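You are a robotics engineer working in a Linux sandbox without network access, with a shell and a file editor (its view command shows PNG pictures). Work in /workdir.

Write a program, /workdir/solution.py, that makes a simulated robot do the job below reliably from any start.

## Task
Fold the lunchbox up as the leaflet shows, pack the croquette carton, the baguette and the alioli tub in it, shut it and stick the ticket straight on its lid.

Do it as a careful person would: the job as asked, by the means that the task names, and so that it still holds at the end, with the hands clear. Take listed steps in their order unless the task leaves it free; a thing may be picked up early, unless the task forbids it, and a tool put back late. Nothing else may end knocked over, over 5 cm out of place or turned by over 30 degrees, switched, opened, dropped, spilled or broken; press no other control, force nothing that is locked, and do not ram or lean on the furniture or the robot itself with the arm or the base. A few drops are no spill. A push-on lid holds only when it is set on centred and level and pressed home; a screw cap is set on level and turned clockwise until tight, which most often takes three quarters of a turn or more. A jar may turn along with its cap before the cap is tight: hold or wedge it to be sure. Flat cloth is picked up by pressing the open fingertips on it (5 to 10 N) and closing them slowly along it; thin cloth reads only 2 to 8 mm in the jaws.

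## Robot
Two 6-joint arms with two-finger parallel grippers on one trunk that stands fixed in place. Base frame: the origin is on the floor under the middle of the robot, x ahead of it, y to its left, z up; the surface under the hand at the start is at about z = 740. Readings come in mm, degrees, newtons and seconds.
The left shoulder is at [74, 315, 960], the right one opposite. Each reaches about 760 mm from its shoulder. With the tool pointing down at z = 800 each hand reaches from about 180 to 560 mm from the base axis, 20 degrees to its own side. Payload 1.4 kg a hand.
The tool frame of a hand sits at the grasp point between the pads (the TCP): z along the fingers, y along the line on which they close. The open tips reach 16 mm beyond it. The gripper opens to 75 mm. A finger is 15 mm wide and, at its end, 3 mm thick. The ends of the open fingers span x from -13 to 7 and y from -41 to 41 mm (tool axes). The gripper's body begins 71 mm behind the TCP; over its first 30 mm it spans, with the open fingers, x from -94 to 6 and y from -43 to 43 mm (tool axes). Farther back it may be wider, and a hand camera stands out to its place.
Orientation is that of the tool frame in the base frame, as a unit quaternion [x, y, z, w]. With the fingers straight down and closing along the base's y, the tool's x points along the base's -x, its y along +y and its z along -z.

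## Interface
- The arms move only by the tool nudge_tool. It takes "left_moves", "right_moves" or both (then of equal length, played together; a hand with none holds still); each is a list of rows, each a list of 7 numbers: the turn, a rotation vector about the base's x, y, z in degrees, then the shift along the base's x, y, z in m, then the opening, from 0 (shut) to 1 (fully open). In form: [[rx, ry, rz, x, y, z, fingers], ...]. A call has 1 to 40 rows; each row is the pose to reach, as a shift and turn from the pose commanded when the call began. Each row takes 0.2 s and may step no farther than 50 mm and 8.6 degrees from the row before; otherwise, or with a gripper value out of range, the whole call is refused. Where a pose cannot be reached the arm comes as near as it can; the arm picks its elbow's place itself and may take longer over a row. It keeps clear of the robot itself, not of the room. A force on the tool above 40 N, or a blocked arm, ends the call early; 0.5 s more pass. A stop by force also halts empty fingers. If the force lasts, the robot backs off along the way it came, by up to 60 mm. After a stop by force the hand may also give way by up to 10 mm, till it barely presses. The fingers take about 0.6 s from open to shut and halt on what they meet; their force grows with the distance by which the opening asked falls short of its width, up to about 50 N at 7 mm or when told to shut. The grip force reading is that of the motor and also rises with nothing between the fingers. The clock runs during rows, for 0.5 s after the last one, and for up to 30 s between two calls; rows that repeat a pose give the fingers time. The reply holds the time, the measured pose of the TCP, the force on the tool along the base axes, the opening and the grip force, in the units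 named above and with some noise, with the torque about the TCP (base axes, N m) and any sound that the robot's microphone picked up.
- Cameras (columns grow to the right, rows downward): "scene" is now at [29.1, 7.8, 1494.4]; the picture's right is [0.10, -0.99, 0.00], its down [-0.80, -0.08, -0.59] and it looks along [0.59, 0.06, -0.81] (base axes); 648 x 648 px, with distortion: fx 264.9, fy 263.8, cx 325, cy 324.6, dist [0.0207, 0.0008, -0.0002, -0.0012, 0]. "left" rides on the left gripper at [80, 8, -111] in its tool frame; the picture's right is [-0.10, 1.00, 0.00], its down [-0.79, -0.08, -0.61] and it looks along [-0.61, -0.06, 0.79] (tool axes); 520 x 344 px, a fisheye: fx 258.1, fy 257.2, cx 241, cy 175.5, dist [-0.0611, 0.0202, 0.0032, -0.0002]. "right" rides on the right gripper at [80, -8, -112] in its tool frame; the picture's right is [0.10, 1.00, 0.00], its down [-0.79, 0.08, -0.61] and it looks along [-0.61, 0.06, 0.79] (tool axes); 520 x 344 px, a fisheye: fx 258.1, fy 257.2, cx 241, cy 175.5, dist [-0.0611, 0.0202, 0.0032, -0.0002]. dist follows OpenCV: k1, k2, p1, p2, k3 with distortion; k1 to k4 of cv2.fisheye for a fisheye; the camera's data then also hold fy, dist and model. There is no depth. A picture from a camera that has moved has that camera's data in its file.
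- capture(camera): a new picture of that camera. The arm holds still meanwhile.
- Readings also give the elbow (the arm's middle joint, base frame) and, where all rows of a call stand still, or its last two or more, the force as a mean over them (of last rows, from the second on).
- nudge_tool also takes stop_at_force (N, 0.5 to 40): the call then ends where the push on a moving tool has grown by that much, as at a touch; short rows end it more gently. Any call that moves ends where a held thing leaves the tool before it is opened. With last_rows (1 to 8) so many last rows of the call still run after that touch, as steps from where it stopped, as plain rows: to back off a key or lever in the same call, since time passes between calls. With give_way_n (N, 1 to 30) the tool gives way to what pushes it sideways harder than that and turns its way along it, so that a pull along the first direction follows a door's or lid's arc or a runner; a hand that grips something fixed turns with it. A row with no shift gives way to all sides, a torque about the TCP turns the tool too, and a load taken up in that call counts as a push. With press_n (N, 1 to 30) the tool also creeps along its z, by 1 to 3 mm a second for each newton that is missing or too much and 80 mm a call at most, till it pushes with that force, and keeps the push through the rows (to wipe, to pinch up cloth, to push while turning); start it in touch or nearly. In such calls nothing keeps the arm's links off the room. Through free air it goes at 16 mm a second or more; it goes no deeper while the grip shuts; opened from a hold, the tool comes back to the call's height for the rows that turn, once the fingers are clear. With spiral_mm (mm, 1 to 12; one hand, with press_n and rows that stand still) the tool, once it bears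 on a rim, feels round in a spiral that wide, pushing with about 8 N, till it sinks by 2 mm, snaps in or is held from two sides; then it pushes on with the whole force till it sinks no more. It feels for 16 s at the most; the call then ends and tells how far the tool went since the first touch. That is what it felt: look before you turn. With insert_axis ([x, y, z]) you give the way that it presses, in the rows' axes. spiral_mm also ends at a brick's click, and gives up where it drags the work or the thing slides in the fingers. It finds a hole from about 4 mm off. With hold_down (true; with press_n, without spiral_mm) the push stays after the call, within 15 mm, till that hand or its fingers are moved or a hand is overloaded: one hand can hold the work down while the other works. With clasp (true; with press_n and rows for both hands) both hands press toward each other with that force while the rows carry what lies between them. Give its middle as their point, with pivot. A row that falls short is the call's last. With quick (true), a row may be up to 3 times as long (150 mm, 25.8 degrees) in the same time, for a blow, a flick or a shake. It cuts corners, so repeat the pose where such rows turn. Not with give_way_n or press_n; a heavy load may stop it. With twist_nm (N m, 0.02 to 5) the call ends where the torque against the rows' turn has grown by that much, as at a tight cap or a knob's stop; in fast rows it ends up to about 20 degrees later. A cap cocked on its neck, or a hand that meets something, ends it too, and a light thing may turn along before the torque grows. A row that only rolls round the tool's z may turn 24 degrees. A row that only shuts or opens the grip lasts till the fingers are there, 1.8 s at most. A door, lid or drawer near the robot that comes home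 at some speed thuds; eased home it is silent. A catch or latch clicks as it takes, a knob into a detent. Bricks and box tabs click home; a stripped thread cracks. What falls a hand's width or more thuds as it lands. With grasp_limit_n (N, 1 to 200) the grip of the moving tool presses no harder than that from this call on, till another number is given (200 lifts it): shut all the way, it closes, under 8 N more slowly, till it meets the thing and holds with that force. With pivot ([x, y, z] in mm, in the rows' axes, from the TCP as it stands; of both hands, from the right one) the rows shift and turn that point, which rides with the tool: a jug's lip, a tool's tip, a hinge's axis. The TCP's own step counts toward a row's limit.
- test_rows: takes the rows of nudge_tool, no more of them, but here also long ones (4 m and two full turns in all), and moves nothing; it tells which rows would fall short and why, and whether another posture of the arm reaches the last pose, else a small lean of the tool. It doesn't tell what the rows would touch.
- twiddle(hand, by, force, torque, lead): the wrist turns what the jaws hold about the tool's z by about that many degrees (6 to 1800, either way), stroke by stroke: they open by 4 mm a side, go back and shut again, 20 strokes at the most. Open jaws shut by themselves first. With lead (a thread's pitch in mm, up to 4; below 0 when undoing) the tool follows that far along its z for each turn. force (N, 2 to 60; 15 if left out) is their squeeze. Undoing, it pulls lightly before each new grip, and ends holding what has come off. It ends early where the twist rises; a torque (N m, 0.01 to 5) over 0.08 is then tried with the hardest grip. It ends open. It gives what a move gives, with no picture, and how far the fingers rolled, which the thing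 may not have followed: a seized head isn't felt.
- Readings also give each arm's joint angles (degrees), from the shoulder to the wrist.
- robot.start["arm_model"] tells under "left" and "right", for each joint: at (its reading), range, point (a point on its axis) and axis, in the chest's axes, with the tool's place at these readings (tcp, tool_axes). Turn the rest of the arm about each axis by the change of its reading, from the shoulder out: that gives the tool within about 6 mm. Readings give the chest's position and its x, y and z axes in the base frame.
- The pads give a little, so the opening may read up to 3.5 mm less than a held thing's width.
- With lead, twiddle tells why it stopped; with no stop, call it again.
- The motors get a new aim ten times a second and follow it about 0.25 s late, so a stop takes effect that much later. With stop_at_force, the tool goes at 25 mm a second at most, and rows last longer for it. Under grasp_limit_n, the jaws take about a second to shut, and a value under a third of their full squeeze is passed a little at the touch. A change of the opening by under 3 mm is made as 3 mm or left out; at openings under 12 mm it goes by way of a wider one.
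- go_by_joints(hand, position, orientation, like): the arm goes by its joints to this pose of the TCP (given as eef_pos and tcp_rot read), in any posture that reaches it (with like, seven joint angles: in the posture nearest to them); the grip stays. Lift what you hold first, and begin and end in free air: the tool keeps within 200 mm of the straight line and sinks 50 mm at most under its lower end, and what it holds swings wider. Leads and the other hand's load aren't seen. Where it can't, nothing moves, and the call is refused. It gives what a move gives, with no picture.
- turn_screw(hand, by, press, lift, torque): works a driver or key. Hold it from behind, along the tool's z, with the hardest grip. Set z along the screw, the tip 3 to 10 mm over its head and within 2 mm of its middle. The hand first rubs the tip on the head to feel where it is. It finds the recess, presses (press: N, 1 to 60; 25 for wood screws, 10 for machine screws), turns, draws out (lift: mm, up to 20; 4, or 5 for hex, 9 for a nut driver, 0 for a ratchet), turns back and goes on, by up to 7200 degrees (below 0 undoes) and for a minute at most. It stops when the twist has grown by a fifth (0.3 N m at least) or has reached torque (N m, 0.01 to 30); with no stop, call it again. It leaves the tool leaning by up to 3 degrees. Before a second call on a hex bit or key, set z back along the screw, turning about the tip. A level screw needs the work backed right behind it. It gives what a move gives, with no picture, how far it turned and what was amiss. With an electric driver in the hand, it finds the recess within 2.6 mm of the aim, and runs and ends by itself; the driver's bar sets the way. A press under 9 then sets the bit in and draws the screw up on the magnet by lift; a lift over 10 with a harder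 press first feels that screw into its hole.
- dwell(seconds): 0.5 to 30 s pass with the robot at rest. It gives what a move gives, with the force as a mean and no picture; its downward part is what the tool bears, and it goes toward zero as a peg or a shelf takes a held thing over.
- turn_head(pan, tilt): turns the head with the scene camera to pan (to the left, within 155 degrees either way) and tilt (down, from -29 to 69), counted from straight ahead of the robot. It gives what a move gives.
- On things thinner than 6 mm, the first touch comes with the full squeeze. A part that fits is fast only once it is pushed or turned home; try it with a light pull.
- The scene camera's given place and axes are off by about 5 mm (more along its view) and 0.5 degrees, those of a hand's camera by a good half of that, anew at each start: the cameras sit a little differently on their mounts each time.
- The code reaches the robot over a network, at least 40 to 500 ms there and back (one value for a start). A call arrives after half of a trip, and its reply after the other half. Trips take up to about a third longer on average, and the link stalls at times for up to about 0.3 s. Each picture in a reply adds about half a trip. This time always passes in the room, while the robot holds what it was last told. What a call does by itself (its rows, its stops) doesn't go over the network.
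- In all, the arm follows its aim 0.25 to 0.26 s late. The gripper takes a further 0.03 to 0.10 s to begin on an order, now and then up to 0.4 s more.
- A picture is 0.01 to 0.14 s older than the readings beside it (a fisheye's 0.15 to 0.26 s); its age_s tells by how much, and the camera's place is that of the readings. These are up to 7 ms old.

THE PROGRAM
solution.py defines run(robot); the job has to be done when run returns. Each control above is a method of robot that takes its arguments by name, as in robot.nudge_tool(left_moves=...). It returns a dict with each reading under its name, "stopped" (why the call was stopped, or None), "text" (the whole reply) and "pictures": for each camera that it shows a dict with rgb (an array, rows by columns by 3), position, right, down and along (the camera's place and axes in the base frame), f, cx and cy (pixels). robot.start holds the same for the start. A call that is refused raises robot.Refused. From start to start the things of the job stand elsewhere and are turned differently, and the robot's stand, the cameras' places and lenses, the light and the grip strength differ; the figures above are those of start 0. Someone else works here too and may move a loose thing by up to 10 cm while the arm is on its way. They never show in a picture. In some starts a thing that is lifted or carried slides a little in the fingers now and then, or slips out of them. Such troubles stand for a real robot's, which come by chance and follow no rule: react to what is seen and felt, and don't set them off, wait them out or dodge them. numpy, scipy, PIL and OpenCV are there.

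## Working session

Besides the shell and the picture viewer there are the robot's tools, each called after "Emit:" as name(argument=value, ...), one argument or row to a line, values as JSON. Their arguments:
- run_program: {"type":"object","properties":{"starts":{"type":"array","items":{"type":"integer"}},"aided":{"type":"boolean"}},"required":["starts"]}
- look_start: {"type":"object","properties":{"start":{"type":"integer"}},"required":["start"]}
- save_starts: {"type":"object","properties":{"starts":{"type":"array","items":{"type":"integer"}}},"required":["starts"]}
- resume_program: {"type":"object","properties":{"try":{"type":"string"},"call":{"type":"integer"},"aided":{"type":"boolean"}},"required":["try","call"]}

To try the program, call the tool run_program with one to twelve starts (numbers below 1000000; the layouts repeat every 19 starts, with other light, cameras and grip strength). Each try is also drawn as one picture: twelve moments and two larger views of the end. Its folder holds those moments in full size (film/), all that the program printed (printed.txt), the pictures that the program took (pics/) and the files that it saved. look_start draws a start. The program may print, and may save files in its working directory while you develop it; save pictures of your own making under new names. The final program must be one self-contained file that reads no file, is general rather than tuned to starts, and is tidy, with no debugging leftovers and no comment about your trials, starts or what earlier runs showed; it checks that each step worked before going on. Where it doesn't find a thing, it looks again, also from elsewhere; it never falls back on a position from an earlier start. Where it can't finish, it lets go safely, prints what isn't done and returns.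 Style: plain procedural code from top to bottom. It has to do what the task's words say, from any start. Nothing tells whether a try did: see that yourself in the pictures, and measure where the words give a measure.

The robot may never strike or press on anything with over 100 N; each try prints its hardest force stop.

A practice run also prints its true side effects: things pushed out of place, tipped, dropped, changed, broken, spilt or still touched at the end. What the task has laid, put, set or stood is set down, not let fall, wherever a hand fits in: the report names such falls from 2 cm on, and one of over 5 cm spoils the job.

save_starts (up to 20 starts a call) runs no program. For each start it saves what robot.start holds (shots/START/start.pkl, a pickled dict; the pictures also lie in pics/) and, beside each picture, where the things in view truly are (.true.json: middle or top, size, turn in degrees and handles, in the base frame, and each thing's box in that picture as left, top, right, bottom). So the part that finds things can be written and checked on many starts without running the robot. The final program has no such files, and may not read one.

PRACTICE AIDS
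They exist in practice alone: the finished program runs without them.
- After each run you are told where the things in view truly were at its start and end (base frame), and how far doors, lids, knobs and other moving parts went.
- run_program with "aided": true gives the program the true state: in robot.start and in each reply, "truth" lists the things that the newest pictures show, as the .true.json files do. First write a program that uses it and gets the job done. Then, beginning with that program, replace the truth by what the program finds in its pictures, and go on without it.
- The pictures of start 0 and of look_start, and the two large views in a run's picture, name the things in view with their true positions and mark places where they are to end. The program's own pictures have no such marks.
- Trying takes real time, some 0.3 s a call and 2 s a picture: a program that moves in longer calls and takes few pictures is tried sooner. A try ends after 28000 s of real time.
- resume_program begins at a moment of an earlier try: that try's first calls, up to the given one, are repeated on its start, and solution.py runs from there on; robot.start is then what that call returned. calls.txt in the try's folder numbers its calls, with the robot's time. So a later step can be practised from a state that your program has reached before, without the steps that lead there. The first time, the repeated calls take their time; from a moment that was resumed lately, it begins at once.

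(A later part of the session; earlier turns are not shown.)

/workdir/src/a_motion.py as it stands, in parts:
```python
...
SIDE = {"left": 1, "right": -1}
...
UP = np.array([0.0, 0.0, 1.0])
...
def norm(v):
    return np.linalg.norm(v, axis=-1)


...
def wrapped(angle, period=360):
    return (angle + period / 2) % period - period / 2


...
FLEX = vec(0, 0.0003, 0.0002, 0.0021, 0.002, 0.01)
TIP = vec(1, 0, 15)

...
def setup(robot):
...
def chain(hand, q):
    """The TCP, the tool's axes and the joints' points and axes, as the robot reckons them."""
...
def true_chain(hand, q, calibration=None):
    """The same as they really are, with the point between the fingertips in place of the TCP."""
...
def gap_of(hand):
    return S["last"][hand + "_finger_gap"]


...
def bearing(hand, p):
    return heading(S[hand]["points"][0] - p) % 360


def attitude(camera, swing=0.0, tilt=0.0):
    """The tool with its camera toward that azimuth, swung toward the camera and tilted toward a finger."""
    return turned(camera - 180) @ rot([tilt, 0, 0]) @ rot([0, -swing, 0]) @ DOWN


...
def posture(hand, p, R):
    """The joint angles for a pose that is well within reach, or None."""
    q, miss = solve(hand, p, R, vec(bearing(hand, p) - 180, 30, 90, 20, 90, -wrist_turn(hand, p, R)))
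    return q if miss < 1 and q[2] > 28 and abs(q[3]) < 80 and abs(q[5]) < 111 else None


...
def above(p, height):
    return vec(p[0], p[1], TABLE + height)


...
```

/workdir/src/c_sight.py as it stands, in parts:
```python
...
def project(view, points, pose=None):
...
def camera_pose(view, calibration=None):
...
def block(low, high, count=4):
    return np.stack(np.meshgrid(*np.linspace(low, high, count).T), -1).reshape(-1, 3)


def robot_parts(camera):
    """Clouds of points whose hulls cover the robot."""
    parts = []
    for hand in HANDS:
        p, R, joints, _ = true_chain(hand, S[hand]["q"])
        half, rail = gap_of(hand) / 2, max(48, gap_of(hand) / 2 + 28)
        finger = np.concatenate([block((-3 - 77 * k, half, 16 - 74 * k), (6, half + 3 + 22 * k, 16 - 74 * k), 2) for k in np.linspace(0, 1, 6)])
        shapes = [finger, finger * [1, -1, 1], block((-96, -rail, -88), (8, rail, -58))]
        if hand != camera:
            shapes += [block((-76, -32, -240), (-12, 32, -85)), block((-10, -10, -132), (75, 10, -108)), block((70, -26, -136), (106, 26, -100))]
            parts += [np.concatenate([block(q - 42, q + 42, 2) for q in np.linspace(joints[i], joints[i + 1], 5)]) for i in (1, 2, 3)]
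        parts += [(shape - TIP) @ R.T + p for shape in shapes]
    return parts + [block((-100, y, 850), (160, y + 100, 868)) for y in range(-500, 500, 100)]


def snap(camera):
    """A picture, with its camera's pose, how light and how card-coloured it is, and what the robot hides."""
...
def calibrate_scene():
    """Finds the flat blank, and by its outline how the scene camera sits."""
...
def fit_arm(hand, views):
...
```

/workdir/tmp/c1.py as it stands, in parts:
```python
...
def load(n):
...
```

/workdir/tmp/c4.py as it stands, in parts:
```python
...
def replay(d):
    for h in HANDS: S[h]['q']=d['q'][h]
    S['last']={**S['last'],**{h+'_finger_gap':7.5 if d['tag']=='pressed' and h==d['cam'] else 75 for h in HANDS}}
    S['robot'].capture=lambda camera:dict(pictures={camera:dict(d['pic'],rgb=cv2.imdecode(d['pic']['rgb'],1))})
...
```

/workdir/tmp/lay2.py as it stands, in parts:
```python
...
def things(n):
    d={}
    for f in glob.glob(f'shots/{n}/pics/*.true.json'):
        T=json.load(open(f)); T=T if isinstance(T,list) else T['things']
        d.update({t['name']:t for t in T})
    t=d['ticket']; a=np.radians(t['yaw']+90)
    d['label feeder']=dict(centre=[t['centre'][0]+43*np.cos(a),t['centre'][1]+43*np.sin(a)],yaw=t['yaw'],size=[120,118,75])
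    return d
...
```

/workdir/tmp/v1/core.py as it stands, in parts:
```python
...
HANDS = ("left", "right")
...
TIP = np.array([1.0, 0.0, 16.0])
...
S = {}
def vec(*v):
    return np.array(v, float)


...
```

View /workdir/tmp/a.png

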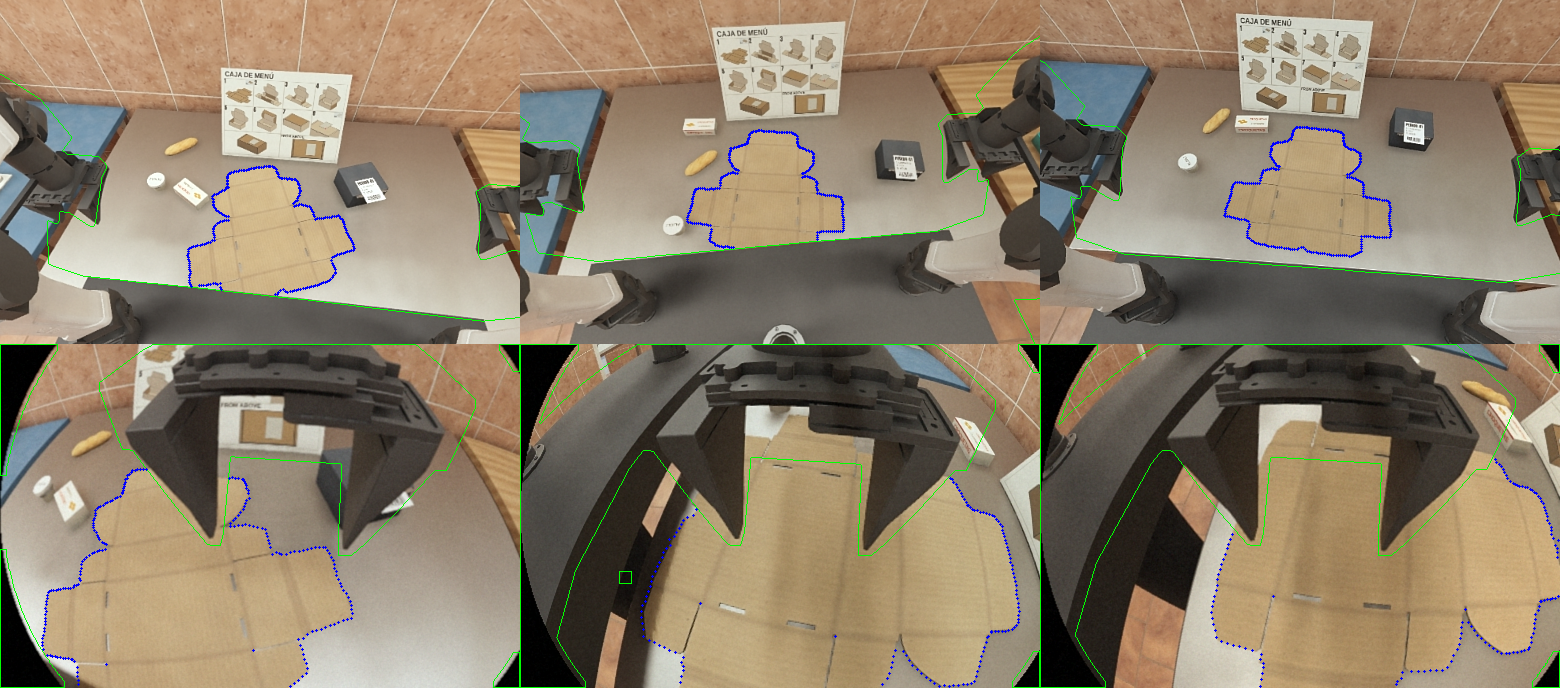

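```bash
cd /workdir && python3 - <<'E'
s=open('src/c_sight.py').read()
s=s.replace("""        finger = np.concatenate([block((-3 - 77 * k, half, 16 - 74 * k), (6, half + 3 + 22 * k, 16 - 74 * k), 2) for k in np.linspace(0, 1, 6)])
        shapes = [finger, finger * [1, -1, 1], block((-96, -rail, -88), (8, rail, -58))]""","""        finger = np.concatenate([block((max(z - 19, -80), half, z), (7, half + min(8 - 0.3 * z, 24), z), 2) for z in np.linspace(-70, 16, 7)])
        shapes = [finger, finger * [1, -1, 1], block((-96, -rail, -100), (7, rail, -69))]""").replace("max(48, gap_of(hand) / 2 + 28)","max(45, gap_of(hand) / 2 + 18)")
open('src/c_sight.py','w').write(s)
s=open('tmp/c4.py').read().split("ims=[]")[0]+'''
CAL={}; ims=[]
for n in (0,1,5,6):
    D,arms,st=pickle.load(open(f'data/tour{n}.pkl','rb')); setup(types.SimpleNamespace(start=pickle.load(open(f'shots/{n}/start.pkl','rb'))))
    replay(D[0]); calibrate_scene(); probe=lambda *a:0
    for h in HANDS:
        V=[]
        for d in D:
            if d['cam']==h and d['tag']=='tour': replay(d); V.append(snap(h))
        fit_arm(h,V); v=V[0]; v['pose']=camera_pose(v); p,R=true_chain(h,v['q'])[:2]; CAL[n,h]=S[h]['calibration']
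        m=np.mean([v['rgb'][...,1] for v in V[:10]],0).astype(np.float32); out=[]
        for s in (1,-1):
            c=project(v,((vec(6,s*39,16)-TIP)@R.T+p)[None])[0]
            im=cv2.warpAffine(m,A([[1/8,0,c[0]-15],[0,1/8,c[1]-15]]),(240,240),flags=cv2.INTER_CUBIC|cv2.WARP_INVERSE_MAP)
            dark=im<(im.min()+np.median(im))/2; y=np.where(dark.any(1))[0][0]; out.append([np.where(dark[y+16])[0].mean()/8-15,y/8-15])
        print(n,h,A(out).ravel(),S[h]['calibration'][9:12])
pickle.dump(CAL,open('data/cals.pkl','wb'))
'''
open('tmp/c5.py','w').write(s)
E
python3 tmp/c5.py | tail
```

```text
0 left [2.9 1.1 0.3 1.4] [-1.1  0.  -5. ]
0 right [ 0.1  1.1 -1.4  1.2] [-1.9 -1.1  0.8]
1 left [2.6 1.6 0.8 0.9] [-0.4  2.2 -2.7]
1 right [ 0.2  1.  -0.9 -0.1] [ 2.3  0.3 -4.7]
5 left [ 2.   0.6 -0.5  1. ] [-1.4  0.5 -3.1]
5 right [ 0.4  0.2 -1.9  1. ] [-0.4 -1.9 -4. ]
6 left [ 1.9 -0.1 -0.1  1.2] [-5.   2.  -1.6]
6 right [ 0.1  1.4 -1.7  1.1] [ 3.6 -1.6 -3.7]
```

```bash
cd /workdir && df -h . | tail -1 && sed -i 's/^TIP = vec(1, 0, 15)/TIP = vec(1, 0, 14.5)/' src/a_motion.py
cat > tmp/t.py <<'E'
import pickle,types
exec(open('tmp/lay2.py').read().split("if __name__")[0])
for f in ('a_motion','b_model','c_sight'): exec(open(f'src/{f}.py').read())
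np.set_printoptions(precision=0,suppress=True,linewidth=200); A=np.array
setup(types.SimpleNamespace(start=pickle.load(open(f'shots/5/start.pkl','rb'))))
for n in range(19):
    d=things(n); out=[]
    for name,z in (('baguette',9),('croquette carton',21),('alioli tub',30)):
        t=d[name]; p=above(t['centre'],z); b=bearing('left',p); ok=None
        for swing in range(12,49,6):
            for turn in [0] if 'tub' in name else [wrapped(t['yaw']+k-b) for k in (0,180)]:
                R=attitude(b+turn,swing)
                if ok is None and all(posture('left',q,R) is not None for q in (p+5*R[:,2],p-45*R[:,2]+25*UP)): ok=swing
        out.append(f"{name[:3]} r{norm((p-S['left']['points'][0])[:2]):.0f} t{wrapped(t['yaw']-b,180):.0f} s={ok}"+(f" {p[:2]}" if not ok or ok>30 else ''))
    print(n,*out,sep=' | ')
CAL=pickle.load(open('data/cals.pkl','rb'))
for (n,h),c in CAL.items():
    S[h]['calibration']=c; o=[]
    for p,R in ((vec(395,SIDE[h]*100,770),attitude(180,42)),(vec(320,SIDE[h]*50,770),attitude(180-90*SIDE[h],25,SIDE[h]*30))):
        q=posture(h,p,R); a,Ra=chain(h,q)[:2]; k=vec(88,0,-118) if len(o)==0 else vec(-44,0,-200); o.append(p+R@(k-TIP)-a-Ra@k)
    print(n,h,*o)
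E
python3 tmp/t.py
```

```text
/dev/vda        252G  1.9G   80G   3% /
0 | bag r623 t-59 s=None [677. 387.] | cro r409 t57 s=12 | ali r452 t75 s=12
1 | bag r433 t-40 s=12 | cro r582 t-88 s=None [639. 238.] | ali r205 t-88 s=12
2 | bag r465 t-73 s=12 | cro r674 t9 s=48 [725. 191.] | ali r680 t9 s=48 [739. 339.]
3 | bag r264 t33 s=12 | cro r500 t-36 s=12 | ali r377 t27 s=12
4 | bag r424 t3 s=12 | cro r563 t-9 s=18 | ali r645 t40 s=42 [664. 527.]
5 | bag r603 t-34 s=36 [661. 354.] | cro r594 t-79 s=None [649. 225.] | ali r415 t29 s=12
6 | bag r414 t-71 s=12 | cro r644 t86 s=None [693. 183.] | ali r366 t30 s=12
7 | bag r486 t-15 s=12 | cro r572 t-3 s=24 | ali r466 t-67 s=12
8 | bag r441 t-4 s=12 | cro r656 t20 s=42 [712. 230.] | ali r616 t-7 s=36 [672. 366.]
9 | bag r488 t-82 s=12 | cro r431 t-29 s=12 | ali r566 t53 s=24
10 | bag r467 t-88 s=12 | cro r410 t71 s=12 | ali r562 t-50 s=18
11 | bag r380 t49 s=12 | cro r539 t-74 s=30 | ali r620 t6 s=36 [680. 321.]
12 | bag r530 t11 s=12 | cro r336 t-65 s=12 | ali r469 t-11 s=12
13 | bag r616 t14 s=36 [639.  89.] | cro r579 t15 s=24 | ali r371 t-87 s=12
14 | bag r386 t-56 s=12 | cro r584 t66 s=None [628. 435.] | ali r568 t-43 s=24
15 | bag r357 t66 s=12 | cro r605 t-53 s=42 [646. 148.] | ali r531 t-64 s=12
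16 | bag r384 t9 s=12 | cro r338 t-58 s=12 | ali r491 t-71 s=12
17 | bag r292 t35 s=12 | cro r517 t-22 s=12 | ali r219 t-90 s=12
18 | bag r305 t-83 s=12 | cro r490 t49 s=12 | ali r677 t-62 s=48 [737. 324.]
0 left [ 4. -7. -3.] [ 8. -7. -4.]
0 right [ 12. -18.  -3.] [ 22. -15.  -5.]
1 left [ -3. -10.  -1.] [-6. -5. -0.]
1 right [-0. -2. -1.] [-4. -6.  0.]
5 left [ 5. -9. -1.] [ 5. -3. -1.]
5 right [ 11. -12.  -5.] [17. -1. -6.]
6 left [ 1. -4. -2.] [-1. -1. -1.]
6 right [ 3. -2. -2.] [10. -5. -4.]
```

```bash
cd /workdir && ls && ls src tmp tmp/v1 data && wc -l src/* tmp/v1/*
```

```text
boxm.py
build.py
cal5.py
core.py
data
dbg.py
dry.py
e1.py
e2.py
lib0.py
lid.py
model.py
pack.py
pics
runs
shots
solution.py
src
start0
steps.py
ticket.py
tmp
data:
c1.pkl
cals.pkl
tour0.pkl
tour1.pkl
tour5.pkl
tour6.pkl

src:
a_motion.py
b_model.py
c_sight.py

tmp:
a.png
all0.png
all1.png
armfit.pkl
armfit.py
b.png
c1.py
c2.py
c3.py
c4.py
c5.py
calfit.pkl
d.py
d2.py
fit0.py
k.py
lay.py
lay2.py
lid_old1.py
lid_old2.py
m.py
mock.py
p.sh
r.py
r1.py
reach.py
sheet.py
steps_main.py
steps_old1.py
steps_old2.py
steps_old3.py
t.py
tour.py
tour2.py
tourfit.py
v1

tmp/v1:
build.py
core.py
dbg.py
dry.py
lid.py
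model.py
pack.py
steps.py
ticket.py
  391 src/a_motion.py
  101 src/b_model.py
  187 src/c_sight.py
    8 tmp/v1/build.py
  241 tmp/v1/core.py
   62 tmp/v1/dbg.py
  103 tmp/v1/dry.py
  180 tmp/v1/lid.py
   55 tmp/v1/model.py
  133 tmp/v1/pack.py
  495 tmp/v1/steps.py
   74 tmp/v1/ticket.py
 2030 total
```

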